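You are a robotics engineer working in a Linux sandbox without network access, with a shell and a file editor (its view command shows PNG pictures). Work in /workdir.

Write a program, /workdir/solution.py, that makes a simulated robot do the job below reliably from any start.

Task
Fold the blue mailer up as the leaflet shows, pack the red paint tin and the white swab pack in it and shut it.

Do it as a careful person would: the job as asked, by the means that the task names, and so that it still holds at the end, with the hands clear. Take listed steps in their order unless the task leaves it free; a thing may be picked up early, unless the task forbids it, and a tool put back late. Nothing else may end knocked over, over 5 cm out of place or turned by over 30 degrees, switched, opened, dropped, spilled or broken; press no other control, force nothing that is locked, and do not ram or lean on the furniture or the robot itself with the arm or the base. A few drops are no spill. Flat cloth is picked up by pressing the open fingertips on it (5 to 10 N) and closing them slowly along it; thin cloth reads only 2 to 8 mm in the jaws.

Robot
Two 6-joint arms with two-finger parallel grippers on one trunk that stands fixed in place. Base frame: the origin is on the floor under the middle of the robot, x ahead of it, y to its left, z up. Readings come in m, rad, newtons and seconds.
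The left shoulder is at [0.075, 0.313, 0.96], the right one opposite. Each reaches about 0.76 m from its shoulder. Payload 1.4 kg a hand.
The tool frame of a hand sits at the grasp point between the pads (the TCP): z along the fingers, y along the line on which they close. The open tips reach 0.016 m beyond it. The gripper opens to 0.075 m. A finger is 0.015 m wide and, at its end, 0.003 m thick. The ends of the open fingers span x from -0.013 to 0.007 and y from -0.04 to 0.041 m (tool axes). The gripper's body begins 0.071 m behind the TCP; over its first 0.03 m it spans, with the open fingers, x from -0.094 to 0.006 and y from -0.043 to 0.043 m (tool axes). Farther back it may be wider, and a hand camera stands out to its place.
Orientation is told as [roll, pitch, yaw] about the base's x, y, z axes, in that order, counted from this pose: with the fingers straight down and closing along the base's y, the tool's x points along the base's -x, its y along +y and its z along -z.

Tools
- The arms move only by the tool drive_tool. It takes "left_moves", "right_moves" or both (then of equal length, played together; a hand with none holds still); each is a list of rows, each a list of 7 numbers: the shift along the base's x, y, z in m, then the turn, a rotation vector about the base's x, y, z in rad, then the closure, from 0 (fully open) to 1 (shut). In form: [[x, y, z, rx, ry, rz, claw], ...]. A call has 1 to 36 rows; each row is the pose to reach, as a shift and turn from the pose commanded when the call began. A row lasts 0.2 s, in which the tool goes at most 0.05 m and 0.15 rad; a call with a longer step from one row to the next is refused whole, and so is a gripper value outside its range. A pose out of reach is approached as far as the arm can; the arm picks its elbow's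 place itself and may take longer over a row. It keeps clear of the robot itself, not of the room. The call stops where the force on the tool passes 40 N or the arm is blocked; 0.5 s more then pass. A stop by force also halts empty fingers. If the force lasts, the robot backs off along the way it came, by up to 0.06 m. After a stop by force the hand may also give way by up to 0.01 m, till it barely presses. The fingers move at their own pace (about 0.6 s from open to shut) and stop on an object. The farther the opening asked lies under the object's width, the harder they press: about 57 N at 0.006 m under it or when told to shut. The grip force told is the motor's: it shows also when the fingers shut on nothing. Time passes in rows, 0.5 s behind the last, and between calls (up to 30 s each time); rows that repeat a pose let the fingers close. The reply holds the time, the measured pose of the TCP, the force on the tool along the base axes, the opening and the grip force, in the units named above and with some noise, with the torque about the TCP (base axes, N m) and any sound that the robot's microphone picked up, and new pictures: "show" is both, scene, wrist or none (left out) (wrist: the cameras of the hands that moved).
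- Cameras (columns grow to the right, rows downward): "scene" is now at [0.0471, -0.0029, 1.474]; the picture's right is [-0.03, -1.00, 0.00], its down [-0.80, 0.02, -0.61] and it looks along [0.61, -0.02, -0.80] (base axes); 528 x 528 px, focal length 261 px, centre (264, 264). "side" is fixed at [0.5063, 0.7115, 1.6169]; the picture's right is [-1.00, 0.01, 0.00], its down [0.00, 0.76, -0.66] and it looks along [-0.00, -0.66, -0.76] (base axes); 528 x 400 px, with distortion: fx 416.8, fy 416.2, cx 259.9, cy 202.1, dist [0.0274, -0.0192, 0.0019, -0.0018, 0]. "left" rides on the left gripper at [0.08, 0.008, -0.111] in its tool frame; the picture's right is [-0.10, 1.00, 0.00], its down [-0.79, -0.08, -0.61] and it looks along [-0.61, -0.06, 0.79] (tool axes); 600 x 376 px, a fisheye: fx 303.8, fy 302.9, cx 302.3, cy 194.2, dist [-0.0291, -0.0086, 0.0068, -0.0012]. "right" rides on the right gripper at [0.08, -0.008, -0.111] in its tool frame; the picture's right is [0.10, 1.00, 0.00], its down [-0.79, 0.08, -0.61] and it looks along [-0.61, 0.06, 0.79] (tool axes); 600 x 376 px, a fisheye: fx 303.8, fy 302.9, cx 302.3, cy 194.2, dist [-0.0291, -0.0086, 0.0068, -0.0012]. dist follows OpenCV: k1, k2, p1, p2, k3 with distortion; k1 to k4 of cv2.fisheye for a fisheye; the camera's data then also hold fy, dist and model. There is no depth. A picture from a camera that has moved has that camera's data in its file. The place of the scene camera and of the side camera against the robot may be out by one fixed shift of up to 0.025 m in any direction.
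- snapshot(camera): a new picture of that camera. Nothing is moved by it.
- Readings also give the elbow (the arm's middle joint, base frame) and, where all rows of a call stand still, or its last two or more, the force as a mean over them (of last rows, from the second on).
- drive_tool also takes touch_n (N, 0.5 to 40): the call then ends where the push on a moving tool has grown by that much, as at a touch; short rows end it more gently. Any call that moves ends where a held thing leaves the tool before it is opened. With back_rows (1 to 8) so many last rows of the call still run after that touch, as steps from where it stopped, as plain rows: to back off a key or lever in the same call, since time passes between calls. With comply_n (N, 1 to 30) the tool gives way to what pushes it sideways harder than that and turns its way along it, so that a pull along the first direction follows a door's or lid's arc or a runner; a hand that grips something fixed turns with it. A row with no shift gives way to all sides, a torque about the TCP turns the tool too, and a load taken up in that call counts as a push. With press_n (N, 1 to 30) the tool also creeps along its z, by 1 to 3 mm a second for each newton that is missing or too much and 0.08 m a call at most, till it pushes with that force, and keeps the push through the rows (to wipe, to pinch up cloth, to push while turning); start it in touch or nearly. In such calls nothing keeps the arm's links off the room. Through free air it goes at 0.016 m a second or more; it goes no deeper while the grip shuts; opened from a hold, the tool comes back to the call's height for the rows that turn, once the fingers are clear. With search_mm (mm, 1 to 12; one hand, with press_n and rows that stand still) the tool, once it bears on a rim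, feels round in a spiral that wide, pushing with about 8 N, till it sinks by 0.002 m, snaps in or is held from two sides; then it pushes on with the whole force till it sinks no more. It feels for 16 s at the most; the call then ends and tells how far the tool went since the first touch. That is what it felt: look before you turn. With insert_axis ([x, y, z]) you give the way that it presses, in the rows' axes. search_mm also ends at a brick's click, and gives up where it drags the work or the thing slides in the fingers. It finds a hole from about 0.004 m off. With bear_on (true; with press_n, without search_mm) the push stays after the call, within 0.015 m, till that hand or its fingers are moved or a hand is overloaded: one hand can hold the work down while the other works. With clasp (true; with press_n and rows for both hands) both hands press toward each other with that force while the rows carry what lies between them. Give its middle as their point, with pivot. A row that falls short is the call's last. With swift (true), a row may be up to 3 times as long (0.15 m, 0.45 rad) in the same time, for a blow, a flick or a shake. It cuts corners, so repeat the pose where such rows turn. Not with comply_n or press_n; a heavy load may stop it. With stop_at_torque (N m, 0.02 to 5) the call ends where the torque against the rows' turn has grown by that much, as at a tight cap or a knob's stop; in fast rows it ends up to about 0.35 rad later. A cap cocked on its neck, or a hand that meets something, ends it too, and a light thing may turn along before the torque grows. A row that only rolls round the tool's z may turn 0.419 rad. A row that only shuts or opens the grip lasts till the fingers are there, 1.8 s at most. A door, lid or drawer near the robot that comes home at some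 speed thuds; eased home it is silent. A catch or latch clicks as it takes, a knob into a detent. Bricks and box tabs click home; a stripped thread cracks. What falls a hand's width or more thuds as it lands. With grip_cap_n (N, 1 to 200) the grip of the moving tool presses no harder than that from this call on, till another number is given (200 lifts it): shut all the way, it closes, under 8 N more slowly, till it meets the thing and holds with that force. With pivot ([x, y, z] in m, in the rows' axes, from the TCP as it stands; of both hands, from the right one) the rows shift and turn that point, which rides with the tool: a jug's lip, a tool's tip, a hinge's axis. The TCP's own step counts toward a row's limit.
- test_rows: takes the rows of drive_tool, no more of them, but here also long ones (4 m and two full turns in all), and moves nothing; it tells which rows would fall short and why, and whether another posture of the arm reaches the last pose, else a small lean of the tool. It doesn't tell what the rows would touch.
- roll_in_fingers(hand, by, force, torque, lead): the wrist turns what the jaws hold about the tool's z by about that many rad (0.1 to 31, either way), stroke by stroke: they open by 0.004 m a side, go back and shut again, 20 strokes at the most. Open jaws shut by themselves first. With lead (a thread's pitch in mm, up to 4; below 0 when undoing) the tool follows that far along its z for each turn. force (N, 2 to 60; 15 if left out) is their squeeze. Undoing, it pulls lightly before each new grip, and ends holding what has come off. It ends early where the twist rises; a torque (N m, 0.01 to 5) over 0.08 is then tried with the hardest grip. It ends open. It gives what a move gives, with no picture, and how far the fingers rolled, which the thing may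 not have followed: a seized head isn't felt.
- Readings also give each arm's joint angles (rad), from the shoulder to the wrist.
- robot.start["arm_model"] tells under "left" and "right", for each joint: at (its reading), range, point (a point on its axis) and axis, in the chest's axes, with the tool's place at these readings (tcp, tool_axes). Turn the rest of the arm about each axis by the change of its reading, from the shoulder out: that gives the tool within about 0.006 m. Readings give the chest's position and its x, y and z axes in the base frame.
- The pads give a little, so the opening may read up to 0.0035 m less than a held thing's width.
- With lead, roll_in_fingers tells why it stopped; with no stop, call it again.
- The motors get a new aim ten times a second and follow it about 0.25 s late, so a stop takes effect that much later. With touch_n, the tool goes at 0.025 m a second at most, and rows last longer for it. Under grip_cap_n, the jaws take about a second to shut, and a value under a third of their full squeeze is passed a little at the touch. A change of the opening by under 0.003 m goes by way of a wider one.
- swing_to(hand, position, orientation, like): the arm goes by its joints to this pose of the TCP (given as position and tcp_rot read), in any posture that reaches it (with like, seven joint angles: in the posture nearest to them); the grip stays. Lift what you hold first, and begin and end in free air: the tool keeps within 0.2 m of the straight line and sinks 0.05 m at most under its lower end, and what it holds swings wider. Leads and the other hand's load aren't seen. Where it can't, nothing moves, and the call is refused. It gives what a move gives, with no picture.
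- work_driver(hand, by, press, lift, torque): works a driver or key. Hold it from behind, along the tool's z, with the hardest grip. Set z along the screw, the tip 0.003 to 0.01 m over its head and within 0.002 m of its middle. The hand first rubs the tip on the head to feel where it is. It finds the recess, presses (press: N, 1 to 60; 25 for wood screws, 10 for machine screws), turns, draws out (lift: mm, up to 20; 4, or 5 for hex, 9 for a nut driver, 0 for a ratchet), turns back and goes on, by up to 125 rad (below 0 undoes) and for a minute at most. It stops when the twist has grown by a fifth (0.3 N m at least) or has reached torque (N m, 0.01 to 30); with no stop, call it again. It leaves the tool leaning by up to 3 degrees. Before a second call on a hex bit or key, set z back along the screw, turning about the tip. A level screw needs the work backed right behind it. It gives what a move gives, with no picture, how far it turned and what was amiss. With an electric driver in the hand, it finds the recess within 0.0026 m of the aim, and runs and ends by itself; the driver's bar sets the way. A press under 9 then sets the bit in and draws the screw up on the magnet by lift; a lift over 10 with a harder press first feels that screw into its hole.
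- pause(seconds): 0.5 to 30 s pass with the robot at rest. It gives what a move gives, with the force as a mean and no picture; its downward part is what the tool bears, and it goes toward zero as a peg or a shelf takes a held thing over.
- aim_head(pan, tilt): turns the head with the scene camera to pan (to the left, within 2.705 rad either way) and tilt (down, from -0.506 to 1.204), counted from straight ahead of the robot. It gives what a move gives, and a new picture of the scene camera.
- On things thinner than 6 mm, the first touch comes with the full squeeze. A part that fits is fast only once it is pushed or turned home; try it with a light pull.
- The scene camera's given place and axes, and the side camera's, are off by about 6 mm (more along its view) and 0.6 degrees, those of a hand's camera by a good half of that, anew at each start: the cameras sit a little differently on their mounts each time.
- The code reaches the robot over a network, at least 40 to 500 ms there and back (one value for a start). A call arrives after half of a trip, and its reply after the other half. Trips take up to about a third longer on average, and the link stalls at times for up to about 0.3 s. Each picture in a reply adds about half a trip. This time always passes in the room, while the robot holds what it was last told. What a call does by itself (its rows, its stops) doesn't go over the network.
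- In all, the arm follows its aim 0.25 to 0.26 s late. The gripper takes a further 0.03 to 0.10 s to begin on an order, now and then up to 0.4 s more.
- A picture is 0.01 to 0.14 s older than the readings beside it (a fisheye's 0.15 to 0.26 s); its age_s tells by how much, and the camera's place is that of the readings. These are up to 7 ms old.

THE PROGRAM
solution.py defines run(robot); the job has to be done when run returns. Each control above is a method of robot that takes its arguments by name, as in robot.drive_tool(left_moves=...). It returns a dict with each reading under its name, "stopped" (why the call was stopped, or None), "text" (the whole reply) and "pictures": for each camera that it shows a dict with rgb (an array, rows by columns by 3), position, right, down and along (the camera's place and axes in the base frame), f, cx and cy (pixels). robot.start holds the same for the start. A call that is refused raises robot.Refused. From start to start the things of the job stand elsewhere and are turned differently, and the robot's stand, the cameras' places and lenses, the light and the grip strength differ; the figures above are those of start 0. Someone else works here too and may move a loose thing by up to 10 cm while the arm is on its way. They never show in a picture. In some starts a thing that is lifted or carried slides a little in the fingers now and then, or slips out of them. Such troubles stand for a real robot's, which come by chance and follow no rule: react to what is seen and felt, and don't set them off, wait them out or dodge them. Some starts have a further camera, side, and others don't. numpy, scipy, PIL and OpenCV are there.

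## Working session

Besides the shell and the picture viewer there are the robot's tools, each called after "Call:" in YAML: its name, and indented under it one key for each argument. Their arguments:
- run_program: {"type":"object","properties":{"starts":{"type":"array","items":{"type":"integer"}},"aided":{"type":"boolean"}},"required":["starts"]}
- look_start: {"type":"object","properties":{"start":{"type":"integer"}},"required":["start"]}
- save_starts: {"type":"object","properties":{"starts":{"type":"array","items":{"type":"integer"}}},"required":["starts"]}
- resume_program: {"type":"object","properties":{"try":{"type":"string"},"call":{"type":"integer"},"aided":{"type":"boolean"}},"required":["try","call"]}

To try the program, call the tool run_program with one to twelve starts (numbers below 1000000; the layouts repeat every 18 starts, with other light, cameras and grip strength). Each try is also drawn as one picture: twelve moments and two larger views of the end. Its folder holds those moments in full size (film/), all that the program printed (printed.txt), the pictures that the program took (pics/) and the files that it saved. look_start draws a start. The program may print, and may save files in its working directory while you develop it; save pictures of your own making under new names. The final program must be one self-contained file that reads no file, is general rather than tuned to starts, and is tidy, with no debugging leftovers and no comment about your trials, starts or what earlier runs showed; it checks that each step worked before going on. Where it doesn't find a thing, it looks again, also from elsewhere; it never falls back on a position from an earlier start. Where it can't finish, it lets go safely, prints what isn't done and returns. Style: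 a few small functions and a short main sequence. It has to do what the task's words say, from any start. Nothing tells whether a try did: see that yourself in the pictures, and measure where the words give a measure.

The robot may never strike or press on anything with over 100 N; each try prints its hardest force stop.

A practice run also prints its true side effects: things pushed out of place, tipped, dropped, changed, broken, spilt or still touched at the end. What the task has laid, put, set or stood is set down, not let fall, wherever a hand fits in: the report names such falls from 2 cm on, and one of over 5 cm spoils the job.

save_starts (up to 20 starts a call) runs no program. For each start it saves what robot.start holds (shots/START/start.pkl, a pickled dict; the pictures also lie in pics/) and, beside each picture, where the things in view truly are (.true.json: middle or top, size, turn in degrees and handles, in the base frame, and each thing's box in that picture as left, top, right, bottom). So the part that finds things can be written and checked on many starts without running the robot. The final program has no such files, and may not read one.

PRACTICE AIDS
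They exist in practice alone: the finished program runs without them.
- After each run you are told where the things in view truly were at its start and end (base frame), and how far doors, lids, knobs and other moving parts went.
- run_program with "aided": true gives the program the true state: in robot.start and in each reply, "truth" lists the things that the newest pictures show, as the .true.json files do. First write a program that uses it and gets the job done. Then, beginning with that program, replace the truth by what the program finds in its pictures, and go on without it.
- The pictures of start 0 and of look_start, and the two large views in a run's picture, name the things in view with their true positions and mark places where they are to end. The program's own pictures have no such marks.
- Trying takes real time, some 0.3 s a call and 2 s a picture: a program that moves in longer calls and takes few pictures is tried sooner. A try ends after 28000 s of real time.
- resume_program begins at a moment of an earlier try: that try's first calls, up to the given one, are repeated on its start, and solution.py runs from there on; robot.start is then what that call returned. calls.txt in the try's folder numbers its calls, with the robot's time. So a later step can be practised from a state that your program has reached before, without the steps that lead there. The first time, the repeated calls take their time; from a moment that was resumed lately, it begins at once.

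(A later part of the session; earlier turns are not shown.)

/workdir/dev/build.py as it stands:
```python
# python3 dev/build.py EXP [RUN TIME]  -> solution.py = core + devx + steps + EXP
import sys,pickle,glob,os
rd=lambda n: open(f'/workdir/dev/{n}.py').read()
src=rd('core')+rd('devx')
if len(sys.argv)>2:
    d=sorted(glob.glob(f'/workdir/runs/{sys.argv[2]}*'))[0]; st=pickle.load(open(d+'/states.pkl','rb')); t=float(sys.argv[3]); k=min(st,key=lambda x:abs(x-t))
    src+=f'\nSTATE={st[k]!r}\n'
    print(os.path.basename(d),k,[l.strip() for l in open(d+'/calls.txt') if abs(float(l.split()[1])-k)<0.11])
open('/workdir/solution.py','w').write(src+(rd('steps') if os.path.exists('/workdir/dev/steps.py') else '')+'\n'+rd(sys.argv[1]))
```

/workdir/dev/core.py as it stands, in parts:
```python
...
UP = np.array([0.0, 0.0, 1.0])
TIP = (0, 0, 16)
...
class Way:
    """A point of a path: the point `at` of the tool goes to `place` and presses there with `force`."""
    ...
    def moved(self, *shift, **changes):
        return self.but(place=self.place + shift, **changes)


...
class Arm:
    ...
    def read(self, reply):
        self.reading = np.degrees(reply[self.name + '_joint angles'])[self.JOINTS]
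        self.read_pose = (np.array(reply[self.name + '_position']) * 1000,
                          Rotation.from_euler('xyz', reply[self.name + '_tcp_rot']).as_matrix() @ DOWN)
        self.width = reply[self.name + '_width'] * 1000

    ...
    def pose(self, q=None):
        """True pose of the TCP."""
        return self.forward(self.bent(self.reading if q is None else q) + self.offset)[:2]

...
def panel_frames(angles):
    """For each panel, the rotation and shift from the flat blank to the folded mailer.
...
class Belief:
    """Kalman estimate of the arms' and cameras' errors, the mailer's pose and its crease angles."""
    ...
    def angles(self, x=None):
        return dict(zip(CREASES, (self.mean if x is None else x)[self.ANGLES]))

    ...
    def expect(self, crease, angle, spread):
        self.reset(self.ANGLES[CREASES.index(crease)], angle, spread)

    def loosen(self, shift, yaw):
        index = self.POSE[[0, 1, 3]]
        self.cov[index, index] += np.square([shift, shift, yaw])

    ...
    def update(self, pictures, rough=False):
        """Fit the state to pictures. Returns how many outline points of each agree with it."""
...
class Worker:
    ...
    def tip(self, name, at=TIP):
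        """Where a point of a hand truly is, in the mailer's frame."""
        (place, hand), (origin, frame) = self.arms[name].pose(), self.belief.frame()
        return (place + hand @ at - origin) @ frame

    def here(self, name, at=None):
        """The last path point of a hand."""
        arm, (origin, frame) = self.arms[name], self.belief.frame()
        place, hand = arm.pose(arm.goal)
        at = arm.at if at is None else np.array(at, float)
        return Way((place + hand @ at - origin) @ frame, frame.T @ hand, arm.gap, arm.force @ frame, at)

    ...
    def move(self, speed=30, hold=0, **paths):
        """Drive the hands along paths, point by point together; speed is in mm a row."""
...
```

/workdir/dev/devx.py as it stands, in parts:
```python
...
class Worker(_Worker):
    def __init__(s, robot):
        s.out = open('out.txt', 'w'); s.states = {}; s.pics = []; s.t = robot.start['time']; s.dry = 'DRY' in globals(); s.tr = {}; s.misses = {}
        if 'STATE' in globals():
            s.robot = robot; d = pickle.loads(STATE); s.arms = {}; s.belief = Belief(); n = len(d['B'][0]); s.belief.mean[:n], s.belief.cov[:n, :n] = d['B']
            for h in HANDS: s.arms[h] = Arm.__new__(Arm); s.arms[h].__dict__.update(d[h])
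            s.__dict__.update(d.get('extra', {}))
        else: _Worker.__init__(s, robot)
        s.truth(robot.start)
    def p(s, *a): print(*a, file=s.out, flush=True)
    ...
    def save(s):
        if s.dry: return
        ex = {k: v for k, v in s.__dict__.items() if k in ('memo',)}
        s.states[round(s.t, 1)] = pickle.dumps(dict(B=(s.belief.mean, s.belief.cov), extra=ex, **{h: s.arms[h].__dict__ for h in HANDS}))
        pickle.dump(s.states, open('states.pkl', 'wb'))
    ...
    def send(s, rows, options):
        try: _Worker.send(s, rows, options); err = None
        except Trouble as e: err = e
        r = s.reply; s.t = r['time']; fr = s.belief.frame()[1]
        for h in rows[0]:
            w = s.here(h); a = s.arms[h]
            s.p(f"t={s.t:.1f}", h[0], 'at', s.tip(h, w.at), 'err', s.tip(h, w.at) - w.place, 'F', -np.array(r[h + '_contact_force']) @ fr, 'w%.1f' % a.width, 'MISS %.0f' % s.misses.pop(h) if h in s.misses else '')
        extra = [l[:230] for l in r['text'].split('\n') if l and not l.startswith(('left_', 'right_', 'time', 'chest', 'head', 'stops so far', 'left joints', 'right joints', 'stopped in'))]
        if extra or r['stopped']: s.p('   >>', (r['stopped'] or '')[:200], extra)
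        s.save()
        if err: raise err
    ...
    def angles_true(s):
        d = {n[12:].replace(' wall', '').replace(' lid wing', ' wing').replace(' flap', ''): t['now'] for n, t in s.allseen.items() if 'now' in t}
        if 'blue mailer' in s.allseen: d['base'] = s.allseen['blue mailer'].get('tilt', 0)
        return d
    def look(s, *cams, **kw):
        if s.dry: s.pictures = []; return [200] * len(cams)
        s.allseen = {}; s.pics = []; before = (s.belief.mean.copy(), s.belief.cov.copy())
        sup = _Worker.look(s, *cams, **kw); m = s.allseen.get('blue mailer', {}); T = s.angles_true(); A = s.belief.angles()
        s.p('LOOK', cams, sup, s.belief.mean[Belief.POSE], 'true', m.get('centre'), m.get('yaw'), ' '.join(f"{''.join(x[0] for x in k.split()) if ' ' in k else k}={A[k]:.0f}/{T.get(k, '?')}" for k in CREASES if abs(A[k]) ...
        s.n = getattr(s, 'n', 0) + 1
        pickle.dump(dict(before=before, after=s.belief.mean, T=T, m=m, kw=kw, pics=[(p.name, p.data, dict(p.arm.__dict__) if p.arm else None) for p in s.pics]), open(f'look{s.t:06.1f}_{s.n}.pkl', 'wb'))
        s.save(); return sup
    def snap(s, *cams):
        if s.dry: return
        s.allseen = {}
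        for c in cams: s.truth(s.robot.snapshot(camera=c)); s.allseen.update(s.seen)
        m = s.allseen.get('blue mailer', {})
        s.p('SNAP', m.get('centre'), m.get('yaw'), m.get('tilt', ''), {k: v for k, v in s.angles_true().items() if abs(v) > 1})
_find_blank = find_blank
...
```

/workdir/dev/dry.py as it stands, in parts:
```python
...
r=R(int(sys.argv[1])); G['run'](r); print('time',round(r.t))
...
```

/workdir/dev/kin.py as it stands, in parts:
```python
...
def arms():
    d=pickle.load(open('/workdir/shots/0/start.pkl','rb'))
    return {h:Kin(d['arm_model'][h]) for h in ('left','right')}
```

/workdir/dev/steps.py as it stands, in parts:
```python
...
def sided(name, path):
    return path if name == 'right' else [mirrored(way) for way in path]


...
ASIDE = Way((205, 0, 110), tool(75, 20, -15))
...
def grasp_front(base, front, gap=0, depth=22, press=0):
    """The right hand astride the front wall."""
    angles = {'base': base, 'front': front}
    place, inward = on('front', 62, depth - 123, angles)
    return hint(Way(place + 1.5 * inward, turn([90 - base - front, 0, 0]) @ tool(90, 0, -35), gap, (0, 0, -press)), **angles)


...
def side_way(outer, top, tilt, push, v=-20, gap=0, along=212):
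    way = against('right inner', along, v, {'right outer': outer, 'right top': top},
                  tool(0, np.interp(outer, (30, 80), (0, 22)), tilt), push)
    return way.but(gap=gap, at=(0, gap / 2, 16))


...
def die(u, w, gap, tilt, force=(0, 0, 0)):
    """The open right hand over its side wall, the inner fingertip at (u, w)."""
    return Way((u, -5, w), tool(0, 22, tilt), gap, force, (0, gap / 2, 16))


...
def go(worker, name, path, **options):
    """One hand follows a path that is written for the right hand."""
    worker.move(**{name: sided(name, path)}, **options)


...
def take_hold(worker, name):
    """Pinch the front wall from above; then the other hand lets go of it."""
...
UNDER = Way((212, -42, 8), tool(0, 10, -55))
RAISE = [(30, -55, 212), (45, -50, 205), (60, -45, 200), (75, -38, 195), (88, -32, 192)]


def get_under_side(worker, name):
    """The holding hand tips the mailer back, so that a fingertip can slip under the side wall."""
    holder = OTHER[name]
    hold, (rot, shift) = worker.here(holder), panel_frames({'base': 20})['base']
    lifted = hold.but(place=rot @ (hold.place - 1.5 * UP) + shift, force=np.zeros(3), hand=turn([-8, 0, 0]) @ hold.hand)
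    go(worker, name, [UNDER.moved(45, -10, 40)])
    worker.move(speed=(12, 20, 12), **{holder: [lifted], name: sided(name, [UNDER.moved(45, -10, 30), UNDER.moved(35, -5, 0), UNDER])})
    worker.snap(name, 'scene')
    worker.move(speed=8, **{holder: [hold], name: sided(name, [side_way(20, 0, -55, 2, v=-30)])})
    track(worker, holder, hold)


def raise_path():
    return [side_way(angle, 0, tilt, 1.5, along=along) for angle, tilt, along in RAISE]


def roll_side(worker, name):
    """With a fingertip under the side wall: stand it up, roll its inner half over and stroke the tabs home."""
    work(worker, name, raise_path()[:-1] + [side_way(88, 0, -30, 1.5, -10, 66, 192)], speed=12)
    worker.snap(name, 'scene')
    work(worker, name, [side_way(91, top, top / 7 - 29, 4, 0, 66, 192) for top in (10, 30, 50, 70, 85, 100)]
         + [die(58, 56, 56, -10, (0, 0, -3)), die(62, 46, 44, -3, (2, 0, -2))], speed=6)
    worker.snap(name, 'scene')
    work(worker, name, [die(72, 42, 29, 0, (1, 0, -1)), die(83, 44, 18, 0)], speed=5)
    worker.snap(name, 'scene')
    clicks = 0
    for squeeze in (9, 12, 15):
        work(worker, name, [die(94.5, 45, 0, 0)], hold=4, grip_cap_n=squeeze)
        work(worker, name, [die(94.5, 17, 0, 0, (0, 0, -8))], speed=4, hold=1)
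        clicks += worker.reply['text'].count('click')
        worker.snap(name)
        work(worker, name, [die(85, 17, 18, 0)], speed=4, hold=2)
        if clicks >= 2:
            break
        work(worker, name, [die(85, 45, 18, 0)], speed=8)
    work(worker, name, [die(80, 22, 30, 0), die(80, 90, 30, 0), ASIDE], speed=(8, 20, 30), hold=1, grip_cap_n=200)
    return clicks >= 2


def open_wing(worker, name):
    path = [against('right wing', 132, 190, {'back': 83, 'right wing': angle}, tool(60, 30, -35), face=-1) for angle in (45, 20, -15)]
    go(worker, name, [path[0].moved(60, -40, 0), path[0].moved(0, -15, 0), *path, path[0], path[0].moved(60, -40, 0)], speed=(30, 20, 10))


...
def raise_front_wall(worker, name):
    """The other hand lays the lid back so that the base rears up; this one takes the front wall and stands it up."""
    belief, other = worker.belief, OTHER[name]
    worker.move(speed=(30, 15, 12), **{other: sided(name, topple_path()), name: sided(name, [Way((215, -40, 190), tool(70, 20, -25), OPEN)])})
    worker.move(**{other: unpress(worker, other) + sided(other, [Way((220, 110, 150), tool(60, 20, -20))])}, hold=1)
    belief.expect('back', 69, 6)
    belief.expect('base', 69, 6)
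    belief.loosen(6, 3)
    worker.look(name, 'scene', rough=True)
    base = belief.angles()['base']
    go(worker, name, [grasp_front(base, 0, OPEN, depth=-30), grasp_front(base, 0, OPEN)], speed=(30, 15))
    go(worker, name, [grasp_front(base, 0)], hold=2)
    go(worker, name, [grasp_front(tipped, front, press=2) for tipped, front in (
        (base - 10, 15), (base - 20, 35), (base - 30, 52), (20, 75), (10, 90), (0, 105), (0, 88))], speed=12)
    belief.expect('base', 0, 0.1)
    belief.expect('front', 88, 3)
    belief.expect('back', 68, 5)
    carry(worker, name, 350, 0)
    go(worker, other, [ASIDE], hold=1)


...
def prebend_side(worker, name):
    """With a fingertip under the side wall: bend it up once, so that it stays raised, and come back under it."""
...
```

```bash
cd /workdir; cat $(ls -d runs/* | tail -1)/out.txt | cut -c1-230; python3 dev/mon.py last 6 0.5 all
```

```text
t=226.1 r at [ 58.9 -58.7  41.8] err [-3.  -0.5 -1.7] F [ 2.2  2.4 -3.5] w2.5 
TRACK [355.4  -3.  741.5 -90. ]
t=230.0 l at [-256.7  -53.2   47.9] err [ 0.3 -1.1 -0.1] F [-0.9  1.2 -1.3] w0.0 
t=232.9 r at [ 65.6 -36.4  81.3] err [ 0.8 -0.5  0.3] F [ 0.3  3.  -0.9] w2.5 
t=232.9 l at [-212.3  -43.5    7.1] err [-0.3 -1.3 -0.9] F [ 1.4 -2.2  3.2] w0.0 
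SNAP [0.36, -0.009, 0.762] -91.0 20 {'right front ear': 88.7, 'front': 79.1, 'right back ear': 90.1, 'left front ear': 89.1, 'back': 68.6, 'right wing': 26.6, 'left back ear': 91.1, 'base': 20}
t=236.6 r at [ 68.2 -47.9  41.9] err [ 3.2  9.6 -1.6] F [-2.4 -1.5 -1.7] w2.6 
t=236.6 l at [-208.1  -32.9   31.9] err [ 1.8 -2.7  4.5] F [-0.7  2.3 -0.4] w0.0 
TRACK [366.4  -6.6 741.5 -91. ]
t=240.4 l at [-105.   -21.6   96.4] err [ 1.5 -1.4  1.2] F [ 1.8 -0.3  3. ] w0.0 
t=240.4 r at [ 65.3 -59.1  41.6] err [ 2.8  8.3 -2. ] F [-1.3 -2.4 -0.6] w2.6 
t=244.9 l at [-241.8   -1.2  119.4] err [-0.2 -1.1 -0.6] F [-1.   1.8  1.1] w0.0 
t=244.9 r at [ 65.2 -58.7  41.7] err [ 2.8  8.5 -2. ] F [ 0.7 -1.8 -1.8] w2.6 
t=250.4 l at [-111.6   62.5  110.3] err [-1.6  0.7 -2.8] F [ 0.7 -6.9  0.1] w0.0 
SNAP [0.36, -0.015, 0.741] -93.0 0 {'left wing': 6.5, 'front': 88.5, 'left inner': 1.3, 'right back ear': 90.0, 'left top': 1.3, 'left back ear': 91.0, 'left outer': 37.4, 'right wing': 26.6, 'left front ear': 89.0, 'lid': 3.3}
t=254.5 l at [-220.8  155.2  104.2] err [-0.9 -0.5  0.5] F [-0.4  2.9  1.7] w0.0 
t=258.5 l at [-212.4  -43.8    8.7] err [-0.4 -1.7 -1.3] F [ 1.2 -0.4  2.2] w0.0 
t=262.6 l at [-103.8  -14.2   96.5] err [ 2.7 -4.1  1.3] F [ 1.7  2.3 -2.2] w66.0 
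t=262.6 r at [ 65.  -60.3  41.5] err [ 2.7  6.9 -2.2] F [ 0.1 -2.7 -1.6] w2.5 
SNAP [0.359, -0.015, 0.742] -93.0 0 {'right front ear': 88.6, 'left inner': 2.8, 'left top': 3.4, 'front': 88.5, 'left outer': 82.9, 'left front ear': 89.0, 'left back ear': 91.0, 'right back ear': 90.0, 'left wing': 1.5, 'back': 
t=268.7 l at [-93.1  -5.   44.5] err [-31.    0.   -1.4] F [ 7.5  1.6 -7.3] w43.1 
t=268.7 r at [ 68.9 -59.2  41.7] err [ 6.6  7.9 -2. ] F [-1.6 -1.7 -5.1] w2.6 
SNAP [0.361, -0.019, 0.741] -94.0 0 {'left top': 19.2, 'right front ear': 88.6, 'left outer': 90.9, 'left front ear': 108.6, 'left inner': 8.4, 'left back ear': 94.9, 'front': 88.5, 'right back ear': 90.0, 'left wing': 1.5, 'back'
t=271.7 l at [-99.4  -8.3  38.8] err [-16.3  -3.2  -5.1] F [ 0.6 -1.7  0.3] w17.3 
t=271.7 r at [ 68.9 -59.6  41.7] err [ 6.6  7.4 -2.1] F [-2.7 -0.6 -5.6] w2.6 
SNAP [0.361, -0.019, 0.741] -94.0 0 {'left top': 17.4, 'left outer': 90.7, 'left front ear': 101.4, 'right front ear': 88.6, 'left inner': 8.8, 'left back ear': 92.9, 'front': 88.6, 'right back ear': 90.0, 'left wing': 1.5, 'back'
t=275.3 l at [-104.9   -9.4   41.9] err [-10.3  -4.3  -3. ] F [-2.3 -1.5  1.6] w0.0 
t=275.3 r at [ 69.2 -59.9  41.5] err [ 7.   7.1 -2.3] F [-1.6 -1.2 -3.5] w2.9 
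t=278.0 l at [-109.4  -16.3    9.2] err [-14.9 -11.3  -7.8] F [ 3.3  0.5 -9.9] w0.0 
t=278.0 r at [ 69.4 -59.6  41.4] err [ 7.3  7.3 -2.4] F [-1.1  0.1 -3.6] w2.9 
SNAP [0.36, -0.019, 0.741] -94.0 0 {'left front ear': 99.0, 'left outer': 90.6, 'right front ear': 88.6, 'left top': 38.0, 'left back ear': 92.1, 'front': 88.3, 'left inner': 10.4, 'right back ear': 90.0, 'left wing': 1.4, 'back':
t=280.6 l at [-112.7  -15.8   10.1] err [-27.6 -10.7  -6.8] F [ 7.7  0.8 -1.7] w17.5 
t=280.6 r at [ 69.3 -60.7  41.2] err [ 7.2  6.1 -2.7] F [-2.9 -0.9 -5.5] w3.0 
t=282.5 l at [-95.6  -5.9  42.7] err [-10.4  -0.8  -2.2] F [ 2.2 -0.5  1.8] w18.0 
t=282.5 r at [ 69.3 -60.7  41.2] err [ 7.3  6.  -2.7] F [-1.1 -0.1 -4.7] w3.0 
t=284.4 l at [-100.8   -5.6   44.6] err [-6.2 -0.5 -0.3] F [-0.8 -2.7  0.8] w0.0 
t=284.4 r at [ 68.9 -60.   42. ] err [ 6.9  6.7 -2. ] F [-1.4 -2.  -4.9] w3.0 
t=287.1 l at [-109.9  -17.8    9. ] err [-15.5 -12.9  -8.1] F [  4.4  -0.1 -10.7] w0.0 
t=287.1 r at [ 68.9 -60.   42. ] err [ 6.9  6.6 -2. ] F [-1.9 -1.4 -4. ] w3.0 
SNAP [0.36, -0.02, 0.741] -94.0 0 {'left front ear': 92.4, 'left outer': 90.4, 'right front ear': 88.6, 'left top': 37.6, 'left back ear': 91.2, 'front': 88.0, 'left inner': 7.8, 'right back ear': 90.0, 'left wing': 1.4, 'back': 8
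t=289.9 l at [-113.   -18.     9.6] err [-27.9 -12.9  -7.4] F [ 7.1  0.7 -1.6] w17.1 
t=289.9 r at [ 69.3 -60.3  41.8] err [ 7.4  6.2 -2.2] F [-3.   0.5 -4.6] w3.0 
t=291.7 l at [-95.7  -6.2  42.4] err [-10.6  -1.1  -2.6] F [ 1.1 -1.3  2.2] w17.5 
t=291.7 r at [ 69.3 -60.4  41.8] err [ 7.4  6.1 -2.3] F [-2.  -1.3 -4.1] w3.0 
t=293.6 l at [-101.9   -6.4   43.6] err [-7.3 -1.3 -1.3] F [-0.3 -1.1  1.4] w0.0 
t=293.6 r at [ 69.3 -60.3  41.8] err [ 7.5  6.1 -2.3] F [-2.   0.2 -3.3] w3.0 
t=296.2 l at [-107.9  -16.3   10.1] err [-13.4 -11.4  -6.9] F [  2.1  -1.5 -11.2] w0.0 
t=296.2 r at [ 69.3 -60.3  41.8] err [ 7.5  6.  -2.4] F [-2.4 -0.7 -3.3] w3.0 
SNAP [0.36, -0.02, 0.741] -94.0 0 {'left front ear': 92.2, 'left outer': 90.4, 'right front ear': 88.6, 'left top': 38.7, 'left back ear': 91.2, 'front': 87.8, 'left inner': 8.5, 'right back ear': 90.0, 'left wing': 1.4, 'back': 8
t=298.9 l at [-111.7  -16.1   10.4] err [-26.6 -10.9  -6.6] F [ 6.5  0.4 -0.6] w17.2 
t=298.9 r at [ 69.8 -60.5  41.6] err [ 8.1  5.8 -2.6] F [-3.6  0.5 -5. ] w3.0 
t=300.8 l at [-94.7  -5.7  42.4] err [-9.6 -0.6 -2.5] F [ 1.4 -0.5  1.6] w17.7 
t=300.8 r at [ 69.8 -60.5  41.6] err [ 8.2  5.7 -2.7] F [-1.8  0.1 -4.2] w3.0 
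t=305.7 l at [-206.5   -0.   109.7] err [-1.4  0.1 -0.2] F [-1.8 -2.  -0.3] w0.0 
t=305.7 r at [ 69.9 -60.5  41.4] err [ 8.2  5.6 -2.9] F [-1.5  0.1 -2.5] w2.6 
CLICKED False
LOOK ('left', 'scene') [75, 246] [367.6 -19.  741.6 -91.8] true [0.36, -0.02, 0.741] -94.0 front=87/88.5 back=81/81.3 lfe=92/? lbe=93/? lo=96/50.9 lt=82/19.4 li=97/1.4 rfe=86/88.6 rbe=92/89.9 rw=22/26.5
t=311.2 l at [-51.8 -49.4  51.1] err [10.3  9.7  7.7] F [-0.7 -0.9 -3.3] w29.8 
t=313.0 l at [-52.8 -57.2  48.8] err [9.3 1.9 5.4] F [ 0.2  1.8 -5.7] w2.5 
t=314.4 r at [ 51.7 -66.1  42.4] err [ 2.3  0.5 -2. ] F [-0.5  0.6  0.4] w29.6 
t=318.2 r at [205.5   0.  108.3] err [ 0.6 -0.2 -1.9] F [ 0.6 -1.4 -0.4] w0.0 
t=319.7 l at [-68.4 -70.3  51.1] err [10.3  9.   7.7] F [-0.9  0.  -2.2] w2.5 
LOOK ('right', 'scene') [108, 235] [361.1   0.4 741.6 -91. ] true [0.353, -0.002, 0.742] -92.0 front=87/85.3 back=81/81.2 lfe=92/89.1 lbe=93/88.4 lo=95/80.3 lt=82/64.7 li=97/37.4 rfe=87/88.5 rbe=92/? rw=22/26.5
t=328.8 r at [173.3  -0.1 137.9] err [-1.   0.8  1.8] F [ 1.  -1.6  0.6] w0.0 
t=332.4 r at [256.9 -51.1  47.3] err [-0.2  0.7 -0.7] F [ 2.7  1.4 -1.4] w0.0 
t=335.1 l at [-53.7 -45.9  89.6] err [7.8 3.6 4.2] F [ 0.2  2.1 -1. ] w2.5 
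t=335.1 r at [212.2 -42.9   8. ] err [ 0.2 -1.1 -0.1] F [-1.8 -0.7  1.6] w0.0 
SNAP [0.358, 0.0, 0.762] -92.0 20 {'left front ear': 89.1, 'front': 76.1, 'left outer': 51.6, 'left inner': 23.4, 'left top': 38.2, 'left back ear': 88.4, 'right front ear': 88.5, 'back': 74.8, 'right back ear': 89.9, 'base': 20}
t=338.7 l at [-55.1 -60.1  51.2] err [ 6.4 11.5  7.9] F [-0.2 -3.7 -1.5] w2.5 
t=338.7 r at [207.  -31.5  31.6] err [-2.9 -1.8  4.2] F [ 0.4  3.9 -1.2] w0.0 
TRACK [373.3  -5.  741.6 -90.5]
t=342.8 r at [103.3 -13.5  94.9] err [-3.1 -3.8 -0.5] F [-1.6  4.1 -0.3] w66.0 
t=342.8 l at [-60.6 -71.7  49.8] err [ 6.8 11.7  6.5] F [ 3.1  0.9 -8.8] w2.5 
SNAP [0.36, 0.007, 0.741] -89.0 0 {'right inner': 4.2, 'left front ear': 89.1, 'right top': 5.0, 'front': 86.6, 'right outer': 76.9, 'right front ear': 88.5, 'left outer': 51.1, 'left inner': 23.4, 'left top': 38.2, 'right back ea
t=348.9 r at [83.2 -4.1 51.5] err [21.3  0.8  5.4] F [-3.8 -2.3 -3.4] w43.6 
t=348.9 l at [-62.6 -71.6  49. ] err [ 4.8 11.8  5.8] F [ 1.4  3.4 -9.6] w2.7 
SNAP [0.36, 0.008, 0.741] -89.0 0 {'right top': 15.3, 'right outer': 93.1, 'left front ear': 89.1, 'right front ear': 138.1, 'front': 84.9, 'right inner': 9.6, 'right back ear': 100.7, 'left outer': 51.1, 'left inner': 23.4, 'left
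t=352.1 r at [94.9 -7.3 38.8] err [12.1 -2.5 -5.3] F [-1.1 -1.2  1.2] w17.7 
t=352.1 l at [-61.7 -71.8  49.2] err [ 5.7 11.7  6. ] F [ 2.4  0.8 -7.9] w2.5 
SNAP [0.36, 0.008, 0.741] -89.0 0 {'right top': 12.4, 'right outer': 91.2, 'right front ear': 104.5, 'left front ear': 89.1, 'right back ear': 93.2, 'right inner': 8.4, 'front': 85.7, 'left outer': 51.1, 'left inner': 23.4, 'left 
t=356.0 r at [101.9  -7.8  42. ] err [ 7.6 -3.  -3.2] F [ 1.7 -1.7  0.7] w0.0 
t=356.0 l at [-61.7 -71.8  49.2] err [ 5.7 11.8  6. ] F [ 1.7  0.5 -8.2] w3.0 
t=358.9 r at [111.1 -19.8   5.8] err [ 16.5 -14.7 -11.1] F [-3.2  0.6 -9.2] w0.0 
t=358.9 l at [-61.8 -72.4  49.1] err [ 5.7 11.2  5.9] F [ 1.6  0.9 -8.5] w3.1 
SNAP [0.36, 0.008, 0.741] -89.0 0 {'right outer': 92.1, 'right front ear': 118.5, 'left front ear': 89.1, 'right top': 22.6, 'front': 84.8, 'right back ear': 96.9, 'left outer': 51.1, 'left inner': 23.4, 'right inner': 6.9, 'left 
t=361.4 r at [106.6 -19.4   4.3] err [ 21.8 -14.7 -12.9] F [-4.5  1.   2.3] w17.9 
t=361.4 l at [-62.1 -72.8  49. ] err [ 5.4 10.8  5.8] F [ 1.4  1.1 -9.4] w3.1 
t=363.2 r at [94.8 -4.5 42.3] err [10.   0.2 -2.8] F [-1.5 -0.4  1.8] w18.1 
t=363.2 l at [-62.3 -72.5  48.9] err [ 5.2 11.1  5.7] F [ 2.  -0.1 -7.4] w3.1 
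t=365.2 r at [101.1  -5.6  43.5] err [ 6.8 -0.9 -1.7] F [-1.3 -1.5  0.9] w0.3 
t=365.2 l at [-62.3 -72.5  48.9] err [ 5.2 11.2  5.8] F [ 0.7  0.6 -7.3] w3.1 
t=368.0 r at [109.8 -19.3   6.2] err [ 15.2 -14.2 -10.7] F [-3.2 -0.9 -8.1] w0.6 
t=368.0 l at [-62.3 -72.5  48.9] err [ 5.3 11.2  5.8] F [ 1.3  1.3 -8.4] w3.1 
SNAP [0.361, 0.008, 0.741] -89.0 0 {'right outer': 92.1, 'right front ear': 115.5, 'left front ear': 89.1, 'right top': 23.6, 'front': 84.7, 'right back ear': 96.9, 'left outer': 51.1, 'left inner': 23.3, 'right inner': 6.8, 'left
t=370.6 r at [105.8 -19.8   4.3] err [ 21.  -15.  -12.9] F [-4.9  2.5  3.1] w17.3 
t=370.6 l at [-62.3 -72.5  48.9] err [ 5.3 11.2  5.8] F [ 1.6  0.7 -8.7] w3.1 
t=372.5 r at [93.4 -4.9 42.2] err [ 8.5 -0.1 -3. ] F [-1.  -0.4  2.6] w17.5 
t=372.5 l at [-62.3 -72.5  48.9] err [ 5.3 11.3  5.8] F [ 1.8 -1.  -7.9] w3.1 
t=374.5 r at [100.2  -5.5  43. ] err [ 5.9 -0.7 -2.1] F [-0.3 -0.1  1.7] w0.0 
t=374.5 l at [-62.3 -72.5  48.9] err [ 5.3 11.3  5.8] F [ 2.   0.  -7.4] w3.1 
t=377.3 r at [108.8 -19.8   5.9] err [ 14.2 -14.6 -11.1] F [-3.4  0.4 -9.4] w0.0 
t=377.3 l at [-62.3 -72.5  48.9] err [ 5.4 11.4  5.9] F [ 1.  -0.3 -8.4] w3.2 
SNAP [0.361, 0.009, 0.741] -89.0 0 {'right outer': 92.0, 'right front ear': 111.3, 'left front ear': 89.1, 'right top': 29.2, 'front': 84.4, 'right back ear': 96.3, 'left outer': 51.1, 'left inner': 23.3, 'right inner': 8.4, 'left
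t=379.7 r at [105.3 -19.9   4.1] err [ 20.5 -15.1 -13.1] F [-4.6  0.9  1.8] w17.7 
t=379.7 l at [-62.5 -72.7  48.8] err [ 5.2 11.2  5.8] F [ 1.9  0.1 -8.4] w3.2 
t=381.5 r at [92.2 -5.  42.4] err [ 7.4 -0.3 -2.7] F [-0.7 -0.2  2.4] w17.9 
t=381.5 l at [-62.3 -72.5  48.9] err [ 5.4 11.4  5.9] F [ 1.3 -0.3 -7.8] w3.2 
t=386.4 r at [204.5   0.8 109.9] err [-0.5  0.5 -0.3] F [ 1.4 -2.  -0.8] w0.0 
t=386.4 l at [-62.9 -70.8  49.4] err [ 4.8 13.2  6.5] F [-0.7 -1.7 -8.3] w2.5 
CLICKED False
LOOK ('right', 'scene') [79, 156] [368.9   9.9 741.7 -88.8] true [0.361, 0.009, 0.741] -89.0 front=87/85.9 back=80/74.1 lfe=92/89.0 lbe=92/88.4 lo=95/51.0 lt=82/38.1 li=97/23.3 rfe=93/90.0 rbe=92/? rw=-3/20.3 ro=95/51.1 rt=82/12.2
```

View /workdir/pics/a.png

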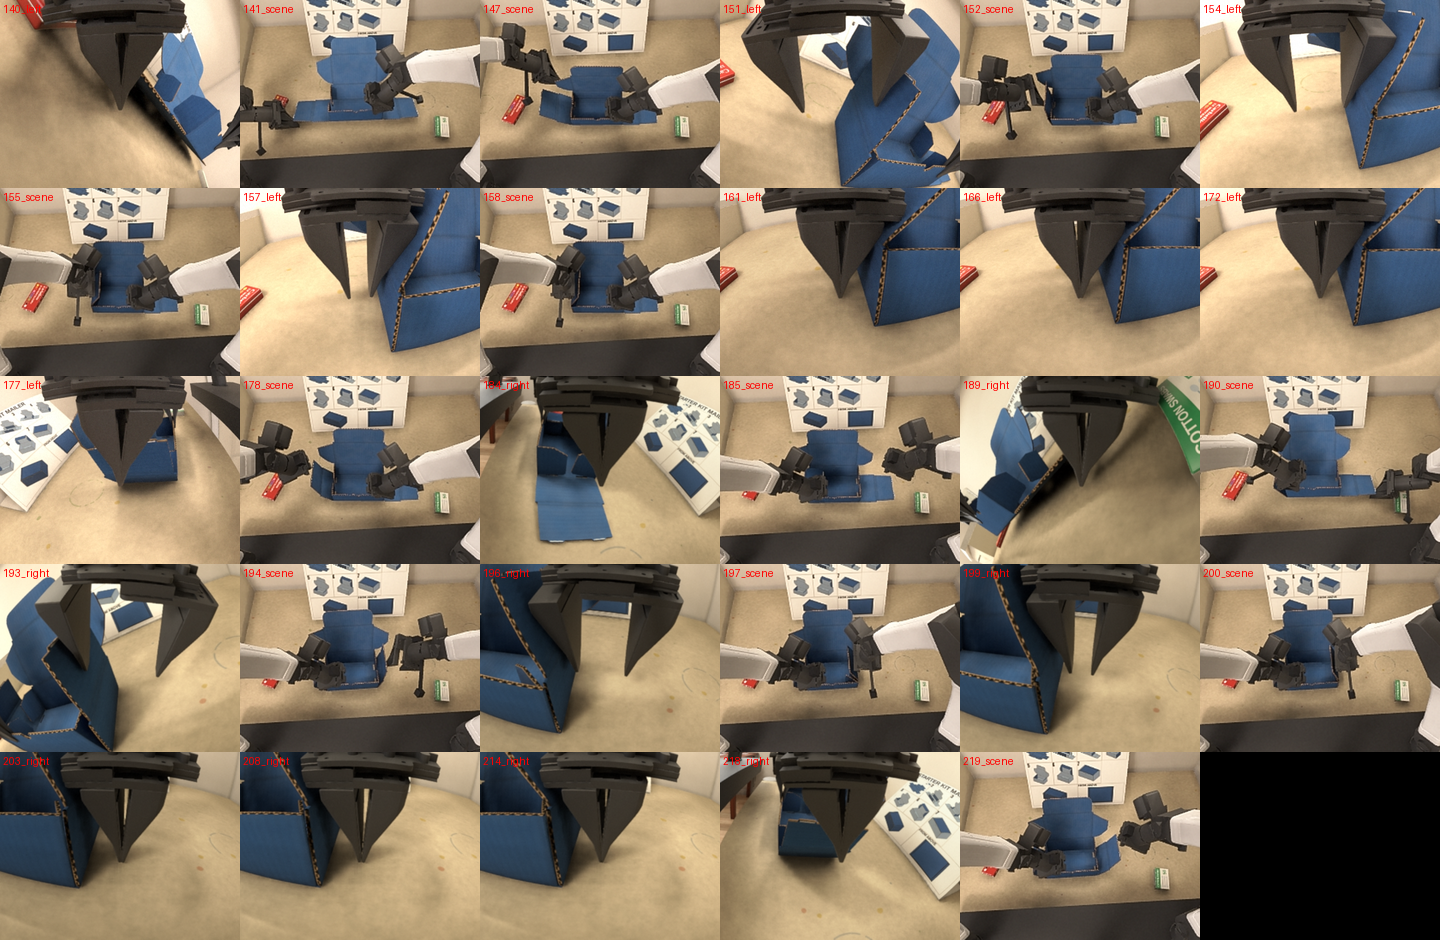

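```bash
cd /workdir; grep -v " r at" runs/049*/out.txt | tail -32 | python3 -c "
import sys,re
for l in sys.stdin:
    if l.startswith('SNAP'): print('SNAP', l[5:32], re.findall(r\"'(left (?:outer|top|inner|back ear|front ear)|back)': ([-\d.]+)\",l))
    else: print(l.strip()[:120])
"; grep SNAP runs/054*/out.txt | sed -n 3,4p
```

```text
SNAP [0.348, -0.004, 0.741] -91. [('left top', '1.1'), ('back', '62.8'), ('left front ear', '89.7')]
t=203.8 l at [-212.4  -44.2    7.3] err [-0.4 -2.1 -0.7] F [ 2.1 -0.8  1.1] w0.0
t=206.1 l at [-207.9  -33.    31.6] err [ 2.  -2.9  4.2] F [-0.7  2.6 -0.8] w0.0
TRACK [359.4  -2.  740.6 -91. ]
t=210.0 l at [-104.4  -21.8   96.6] err [ 2.2 -1.7  1.4] F [2.5 0.8 1.9] w0.0
t=214.4 l at [-241.5    0.1  119. ] err [ 0.1  0.2 -1. ] F [1.8 0.  2. ] w0.0
t=219.8 l at [-111.5   61.9  110.3] err [-1.5  0.1 -2.8] F [ 2.  -5.2  0.6] w0.0
SNAP [0.355, -0.006, 0.741] -92. [('left inner', '1.3'), ('left top', '1.3'), ('left back ear', '91.2'), ('left outer', '38.6'), ('left front ear', '89.6')]
t=226.9 l at [-211.6  -43.7    8.5] err [ 0.4 -1.6 -1.5] F [ 1.8 -2.   2.4] w0.0
SNAP [0.355, -0.006, 0.741] -92. [('left inner', '1.3'), ('left top', '1.3'), ('left outer', '38.6'), ('left front ear', '89.6'), ('back', '82.3')]
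t=232.3 l at [-103.1  -12.5   95.9] err [ 3.4 -2.4  0.7] F [ 1.2  2.1 -2.1] w65.8
SNAP [0.355, -0.006, 0.741] -92. [('left inner', '2.8'), ('left top', '3.4'), ('left outer', '85.9'), ('left front ear', '89.6'), ('left back ear', '91.2'), ('back', '81.6')]
t=236.5 l at [-69.3  -6.5  76.9] err [ 1.7 -6.4 -2.8] F [ 2.2  2.9 -4.5] w65.9
SNAP [0.355, -0.006, 0.741] -92. [('left top', '67.3'), ('left outer', '90.4'), ('left front ear', '90.1'), ('left inner', '11.6'), ('left back ear', '92.2'), ('back', '81.9')]
t=239.9 l at [-68.9  -6.9  62. ] err [-1.1 -6.8 -4.1] F [ 0.6 -0.4 -5.5] w66.0
SNAP [0.355, -0.006, 0.741] -92. [('left top', '81.3'), ('left outer', '90.1'), ('left inner', '33.4'), ('left back ear', '92.8'), ('back', '83.0')]
t=243.1 l at [-59.4  -7.2  52.7] err [-1.3 -2.2 -3.3] F [ 2.5  2.2 -2.1] w56.2
SNAP [0.355, -0.006, 0.741] -92. [('left top', '89.9'), ('left front ear', '89.7'), ('left outer', '88.0'), ('left inner', '32.8'), ('left back ear', '89.5'), ('back', '84.0')]
t=245.4 l at [-62.1  -5.2  41.7] err [-2.  -0.1 -2.3] F [ 0.4  1.2 -3.1] w46.5
SNAP [0.355, -0.006, 0.741] -92. [('left top', '91.6'), ('left inner', '44.6'), ('left front ear', '89.6'), ('left outer', '88.2'), ('left back ear', '89.2'), ('back', '84.3')]
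t=247.9 l at [-70.2  -4.6  28.9] err [-2.1  0.5 -1. ] F [ 0.6  1.6 -2.2] w33.8
SNAP [0.355, -0.006, 0.741] -92. [('left outer', '89.0'), ('left inner', '65.6'), ('left front ear', '89.5'), ('left top', '92.1'), ('left back ear', '89.9'), ('back', '84.5')]
t=250.4 l at [-74.7  -4.   24.2] err [1.4 1.1 0.2] F [-1.4  0.1 -2. ] w26.1
SNAP [0.355, -0.006, 0.741] -92. [('left inner', '70.3'), ('left outer', '89.1'), ('left front ear', '89.5'), ('left top', '92.5'), ('left back ear', '89.7'), ('back', '84.6')]
t=252.5 l at [-78.5  -4.4  24. ] err [4.7 0.8 2.1] F [ 0.4  1.3 -6.2] w19.5
SNAP [0.356, -0.006, 0.741] -92. [('left inner', '82.8'), ('left outer', '89.6'), ('left front ear', '89.5'), ('left top', '83.5'), ('left back ear', '89.5'), ('back', '83.8')]
t=254.7 l at [-87.3  -3.7  24.4] err [2.9 1.4 2.5] F [-2.1 -0.1 -0.7] w10.0
SNAP [0.356, -0.006, 0.741] -92. [('left inner', '109.2'), ('left outer', '89.9'), ('left front ear', '89.6'), ('left top', '69.3'), ('left back ear', '89.8'), ('back', '82.8')]
t=256.8 l at [-88.2  -4.1  24.4] err [1.9 1.  2.5] F [ 1.3  0.9 -2.1] w8.7
SNAP [0.356, -0.006, 0.741] -92. [('left inner', '113.3'), ('left outer', '90.1'), ('left front ear', '89.7'), ('left top', '66.6'), ('left back ear', '89.7'), ('back', '82.9')]
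t=262.5 l at [-205.    -0.1  109.7] err [ 0.   0.  -0.3] F [-1.8 -1.7  0.2] w0.0
SNAP [0.355, -0.005, 0.742] -92. [('left top', '52.0'), ('left inner', '60.9'), ('left outer', '51.4'), ('back', '82.4'), ('left front ear', '89.5')]
SNAP [0.359, -0.015, 0.742] -93.0 0 {'right front ear': 88.6, 'left inner': 2.8, 'left top': 3.4, 'front': 88.5, 'left outer': 82.9, 'left front ear': 89.0, 'left back ear': 91.0, 'right back ear': 90.0, 'left wing': 1.5, 'back': 82.4}
SNAP [0.361, -0.019, 0.741] -94.0 0 {'left top': 19.2, 'right front ear': 88.6, 'left outer': 90.9, 'left front ear': 108.6, 'left inner': 8.4, 'left back ear': 94.9, 'front': 88.5, 'right back ear': 90.0, 'left wing': 1.5, 'back': 82.0}
```

```bash
cd /workdir; python3 - <<'E'
s=open('dev/steps.py').read()
import re
def cut(s,name):
    return re.sub(r'def %s\(.*?\n\n\n'%name,'',s,count=1,flags=re.S)
for n in ('track','carry','work','get_under_side','hook','sweep'): s=cut(s,n)
s+='''

def anchor(worker, name):
    """Note how the front wall sits in the hand that pinches it."""
    rot, shift = panel_frames(worker.belief.angles())['front']
    hand = worker.belief.frame()[1].T @ worker.arms[name].pose()[1]
    worker.holder, worker.pinch = name, Way((worker.tip(name) - shift) @ rot, rot.T @ hand)


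def holding(worker, base=0, front=91, force=(0, 0, -10)):
    """Path point at which the holding hand keeps the base and the front wall at these angles."""
    rot, shift = panel_frames({'base': base, 'front': front})['front']
    return Way(rot @ worker.pinch.place + shift, rot @ worker.pinch.hand, 0, force)


def track(worker):
    """The mailer has gone along with the hand that holds it."""
    belief, pinch, (place, hand) = worker.belief, worker.pinch, worker.arms[worker.holder].pose()
    wall = hand @ pinch.hand.T
    across = wall[:, 0] @ belief.frame()[1]
    belief.mean[Belief.POSE[3]] += np.degrees(np.arctan2(across[1], across[0]))
    origin, frame = belief.frame()
    foot = np.array([pinch.place[0], -59, 0])
    belief.mean[Belief.POSE[:2]] += (place + hand @ TIP + wall @ (foot - pinch.place) - origin - frame @ foot)[:2]
    belief.loosen(1.5, 1)
    worker.p('TRACK', belief.mean[Belief.POSE])


def carry(worker, x=350, y=0):
    """Slide the held mailer to (x, y), square to the robot."""
    belief, index = worker.belief, Belief.POSE[[0, 1, 3]]
    belief.mean[index] = x, y, -90
    worker.move(speed=12, **{worker.holder: [holding(worker, force=(0, 0, 0))] * 2 + [holding(worker)]})
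    track(worker)


def work(worker, name, path, **options):
    """The same, while the other hand holds the front wall against the push."""
    path = sided(name, path)
    braced = [holding(worker, force=-way.force * [0.7, 0.7, 0] - 10 * UP) for way in path]
    worker.move(**{name: path, worker.holder: braced}, **options)


def get_under_side(worker, name):
    """The holding hand tips the mailer back, so that a fingertip can slip under the side wall."""
    free = (0, 0, 0)
    go(worker, name, [UNDER.moved(45, -10, 40)])
    worker.move(speed=(12, 20, 12), **{worker.holder: [holding(worker, 20, 78, free)],
                                       name: sided(name, [UNDER.moved(45, -10, 30), UNDER.moved(35, -5, 0), UNDER])})
    worker.move(speed=8, **{worker.holder: [holding(worker, force=free), holding(worker)],
                            name: sided(name, [side_way(20, 0, -55, 2, v=-30)])})
    track(worker)
'''
s=s.replace("""    work(worker, name, raise_path()[:-1] + [side_way(88, 0, -30, 1.5, -10, 66, 192)], speed=12)
    worker.snap(name, 'scene')
    work(worker, name, [side_way(91, top, top / 7 - 29, 4, 0, 66, 192) for top in (10, 30, 50, 70, 85, 100)]
         + [die(58, 56, 56, -10, (0, 0, -3)), die(62, 46, 44, -3, (2, 0, -2))], speed=6)
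    worker.snap(name, 'scene')
""","""    work(worker, name, raise_path()[:-1] + [side_way(88, 0, -30, 1.5, -10, 66)], speed=12)
    track(worker)
    worker.snap(name, 'scene')
    for part in (((10, 212), (25, 212), (40, 210), (55, 204)), ((70, 197), (85, 193), (100, 192))):
        work(worker, name, [side_way(91, top, top / 7 - 29, 4, 0, 66, along) for top, along in part], speed=6)
        track(worker)
        worker.snap(name, 'scene')
    work(worker, name, [die(58, 56, 56, -10, (0, 0, -3)), die(62, 46, 44, -3, (2, 0, -2))], speed=6)
    worker.snap(name, 'scene')
""")
s=s.replace("(45, -50, 205), (60, -45, 200), (75, -38, 195), (88, -32, 192)]","(45, -50, 208), (60, -45, 205), (75, -38, 205), (88, -32, 205)]")
s=s.replace("    carry(worker, name, 350, 0)\n","    anchor(worker, name)\n    carry(worker)\n")
open('dev/steps.py','w').write(s)
s=open('dev/devx.py').read()
s=s.replace("if k in ('memo',)","if k in ('memo','holder')")
s=s.replace("        s.states[round","        if hasattr(s, 'pinch'): ex['pinch_'] = vars(s.pinch)\n        s.states[round")
s=s.replace("            s.__dict__.update(d.get('extra', {}))","            s.__dict__.update(d.get('extra', {}))\n            if hasattr(s, 'pinch_'): s.pinch = Way(**s.pinch_)")
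s=s.replace("""        for h in rows[0]:
            w = s.here(h); a = s.arms[h]
            s.p(f"t={s.t:.1f}", h[0], 'at', s.tip(h, w.at), 'err', s.tip(h, w.at) - w.place, 'F', -np.array(r[h + '_contact_force']) @ fr, 'w%.1f' % a.width, 'MISS %.0f' % s.misses.pop(h) if h in s.misses else '')
""","""        f = lambda v: ','.join('%.0f' % x for x in v).replace('-0', '0'); line = f't={s.t:.1f}'
        for h in rows[0]:
            w = s.here(h); a = s.arms[h]; held = h == getattr(s, 'holder', None) and len(rows[0]) > 1
            line += f" {h[0].upper()}" + ('' if held else f" {f(s.tip(h, w.at))}") + f" e {f(s.tip(h, w.at) - w.place)}" + ('' if held else f" F {f(-np.array(r[h + '_contact_force']) @ fr)} w{a.width:.0f}") + (' MISS %.0f' % s.misses.pop(h) if h in s.misses else '')
        s.p(line)
""")
s=s.replace("""s.p('SNAP', m.get('centre'), m.get('yaw'), m.get('tilt', ''), {k: v for k, v in s.angles_true().items() if abs(v) > 1})""",
"""T = s.angles_true(); old = s.__dict__.setdefault('oldT', {}); new = {k: v for k, v in sorted(T.items()) if abs(v - old.get(k, 0)) > 1.2}; old.update(new)
        s.p('SNAP', m.get('centre', [])[:2], m.get('yaw'), ' '.join(f"{''.join(x[0] for x in k.split()) if ' ' in k else k}={v:.0f}" for k, v in new.items()))""")
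open('dev/devx.py','w').write(s)
E
cat > dev/e22.py <<'E'
def run(robot):
    w=Worker(robot); B=w.belief
    if w.dry:
        for k,a in {'back':68,'front':88,'left front ear':90,'left back ear':90,'right front ear':90,'right back ear':90,'right wing':27}.items(): B.expect(k,a,1)
        w.move(left=sided('left',[ASIDE]), right=[grasp_front(0,91)])
    B.loosen(3,2); w.look('left','scene'); anchor(w,'right'); carry(w)
    for name in ('left','right'):
        if name=='right':
            take_hold(w,'left'); B.loosen(3,2); w.look('right','scene'); anchor(w,'left'); carry(w)
            open_wing(w,'right'); B.expect('right wing',10,8)
        get_under_side(w,name)
        if name=='left': prebend_side(w,name)
        if not roll_side(w,name): return
        for k,a in {' outer':90,' top':82,' inner':97}.items(): B.expect(name+k,a,3)
        B.loosen(3,1); w.look(name,'scene')
E
python3 dev/build.py e22 053 224.4; python3 dev/dry.py 10 c x=350 | grep -v "ear -\|plate 1"
```

```text
053_start10 224.4 ['105 224.4 s drive_tool']
time 74
leg 9 {'r': [62, -56, 43], 'l': [-210, -30, 27]} {'left outer': 20, 'left top': 0} [l tip/left inner -8]
leg 10 {'r': [62, -56, 43]} {} [l tip/left inner -5]
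leg 45 {'l': [-58, -5, 56], 'r': [62, -56, 43]} {} [l finger/left inner -13] [l body/left inner -1]
```

Call:
resume_program:
  try: "053_start10"
  call: 105
  aided: true

```text
start 10: the program crashed; ended at 238 s after 6 calls; force stops 1, the hardest at 40 N; side effects: kit box front is still touched; kit box left inner is still touched; picture: runs/055_start10/film.png
truly, at the start (base frame, m): blue mailer middle [0.344, -0.004, 0.741], turned -76.0 degrees; red paint tin middle [0.382, 0.308, 0.749], turned 156.0 degrees; blue mailer inside top [0.348, -0.003, 0.743], turned -76.0 degrees; white swab pack middle [0.27, -0.332, 0.75], turned -10.0 degrees; blue mailer right wall top middle [0.385, -0.166, 0.741], turned to 0.0 degrees (shut 90.0, open 0.0); blue mailer right inner wall middle [0.394, -0.2, 0.741], turned to 0.0 degrees (shut 90.0, open 0.0); blue mailer right outer wall middle [0.376, -0.131, 0.741], turned to -0.0 degrees (shut 90.0, open 0.0); blue mailer right front ear middle [0.287, -0.144, 0.741], turned to -0.0 degrees (shut 90.0, open 0.0); blue mailer right back ear middle [0.461, -0.1, 0.741], turned to 0.0 degrees (shut 90.0, open 0.0); blue mailer left front ear middle [0.227, 0.091, 0.741], turned to -0.0 degrees (shut 90.0, open 0.0); blue mailer left outer wall middle [0.312, 0.123, 0.741], turned to -0.0 degrees (shut 90.0, open 0.0); blue mailer left wall top middle [0.303, 0.157, 0.741], turned to 0.0 degrees (shut 90.0, open 0.0); blue mailer front wall middle [0.256, -0.027, 0.741], turned to 0.0 degrees (shut 90.0, open 0.0); blue mailer left inner wall middle [0.294, 0.192, 0.741], turned to 0.0 degrees (shut 90.0, open 0.0); blue mailer left back ear middle [0.402, 0.135, 0.741], turned to 0.0 degrees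 (shut 90.0, open 0.0); blue mailer back wall middle [0.433, 0.018, 0.741], turned to -0.0 degrees (shut 90.0, open 0.0)
truly, at the end (base frame, m): blue mailer middle [0.355, -0.004, 0.742], turned -92.0 degrees; red paint tin middle [0.382, 0.308, 0.749], turned 156.0 degrees; blue mailer inside top [0.359, -0.004, 0.743], turned -92.0 degrees; white swab pack middle [0.27, -0.332, 0.75], turned -10.0 degrees; blue mailer right front ear middle [0.32, -0.099, 0.772], turned to 88.7 degrees (shut 90.0, open 0.0); blue mailer left inner wall middle [0.361, 0.191, 0.775], turned to 7.5 degrees (shut 90.0, open 0.0); blue mailer front wall middle [0.296, -0.002, 0.774], turned to 90.8 degrees (shut 90.0, open 0.0); blue mailer left wall top middle [0.36, 0.161, 0.758], turned to 8.2 degrees (shut 90.0, open 0.0); blue mailer right outer wall middle [0.351, -0.135, 0.742], turned to 0.3 degrees (shut 90.0, open 0.0); blue mailer right back ear middle [0.397, -0.1, 0.78], turned to 90.1 degrees (shut 90.0, open 0.0); blue mailer left outer wall middle [0.359, 0.126, 0.749], turned to 13.6 degrees (shut 90.0, open 0.0); blue mailer right wall top middle [0.35, -0.171, 0.742], turned to 0.0 degrees (shut 90.0, open 0.0); blue mailer left front ear middle [0.325, 0.092, 0.773], turned to 89.1 degrees (shut 90.0, open 0.0); blue mailer back wall middle [0.425, -0.006, 0.772], turned to 69.1 degrees (shut 90.0, open 0.0); blue mailer right inner wall middle [0.349, -0.206, 0.742], turned to 0.0 degrees (shut 90.0, open 0.0); blue mailer left back ear middle [0.403, 0.089, 0.78], turned to 91.1 degrees (shut 90.0, open 0.0)
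truly, parts that move: blue mailer right wall top turns from 90 (shut) to 0 (open) degrees: 0 at the start, 0 to 0 on the way, 0 at the end; blue mailer right inner wall turns from 90 (shut) to 0 (open) degrees: 0 at the start, 0 to 0 on the way, 0 at the end; blue mailer right outer wall turns from 90 (shut) to 0 (open) degrees: -0 at the start, -0 to 0.3 on the way, 0.3 at the end; blue mailer right front ear turns from 90 (shut) to 0 (open) degrees: -0 at the start, -0 to 88.7 on the way, 88.7 at the end; blue mailer right back ear turns from 90 (shut) to 0 (open) degrees: 0 at the start, 0 to 90.1 on the way, 90.1 at the end; blue mailer left front ear turns from 90 (shut) to 0 (open) degrees: -0 at the start, -0 to 89.1 on the way, 89.1 at the end; blue mailer left outer wall turns from 90 (shut) to 0 (open) degrees: -0 at the start, -0 to 13.6 on the way, 13.6 at the end; blue mailer left wall top turns from 90 (shut) to 0 (open) degrees: 0 at the start, 0 to 8.2 on the way, 8.2 at the end
Traceback (most recent call last):
  File "solution.py", line 1060, in run
    get_under_side(w,name)
    ~~~~~~~~~~~~~~^^^^^^^^
  File "solution.py", line 1046, in get_under_side
    worker.move(speed=8, **{worker.holder: [holding(worker, force=free), holding(worker)],
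    ~~~~~~~~~~~^^^^^^^^^^^^^^^^^^^^^^^^^^^^^^^^^^^^^^^^^^^^^^^^^^^^^^^^^^^^^^^^^^^^^^^^^^^
  File "solution.py", line 493, in move
    self.send(fine[i:i + 36], options)
    ~~~~~~~~~^^^^^^^^^^^^^^^^^^^^^^^^^
  File "solution.py", line 599, in send
    if err: raise err
            ^^^^^^^^^
  File "solution.py", line 588, in send
    try: _Worker.send(s, rows, options); err = None
         ~~~~~~~~~~~~^^^^^^^^^^^^^^^^^^
  File "solution.py", line 517, in send
    raise Trouble('a hand was stopped')
<run_path>.Trouble: a hand was stopped
```

```bash
cd /workdir; cat $(ls -d runs/* | tail -1)/out.txt | cut -c1-230
```

```text
LOOK ('left', 'scene') [148, 250] [351.5   0.5 741.6 -90.5] true [0.343, 0.001, 0.742] -91.0 front=87/87.7 back=67/68.0 lfe=84/89.1 lbe=92/91.1 rfe=85/88.7 rbe=92/90.1 rw=22/?
t=228.3 R 60,-54,42 e 2,4,0 F 1,2,-15 w2
TRACK [355.1  -2.  741.6 -90. ]
t=232.3 L -258,-52,48 e -1,0,0 F -1,1,-1 w0
t=235.1 R e 2,-1,-3 L -215,-41,7 e -3,1,-1 F 4,0,1 w0
t=238.0 R e 0,0,0 L -209,-33,32 e 0,0,0 F 0,0,1 w0
   >> stopped in row 9 (right hand): the force on the tool passed its limit at 40 N (the readings are from after the stop); the commanded pose is now the measured one []
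```

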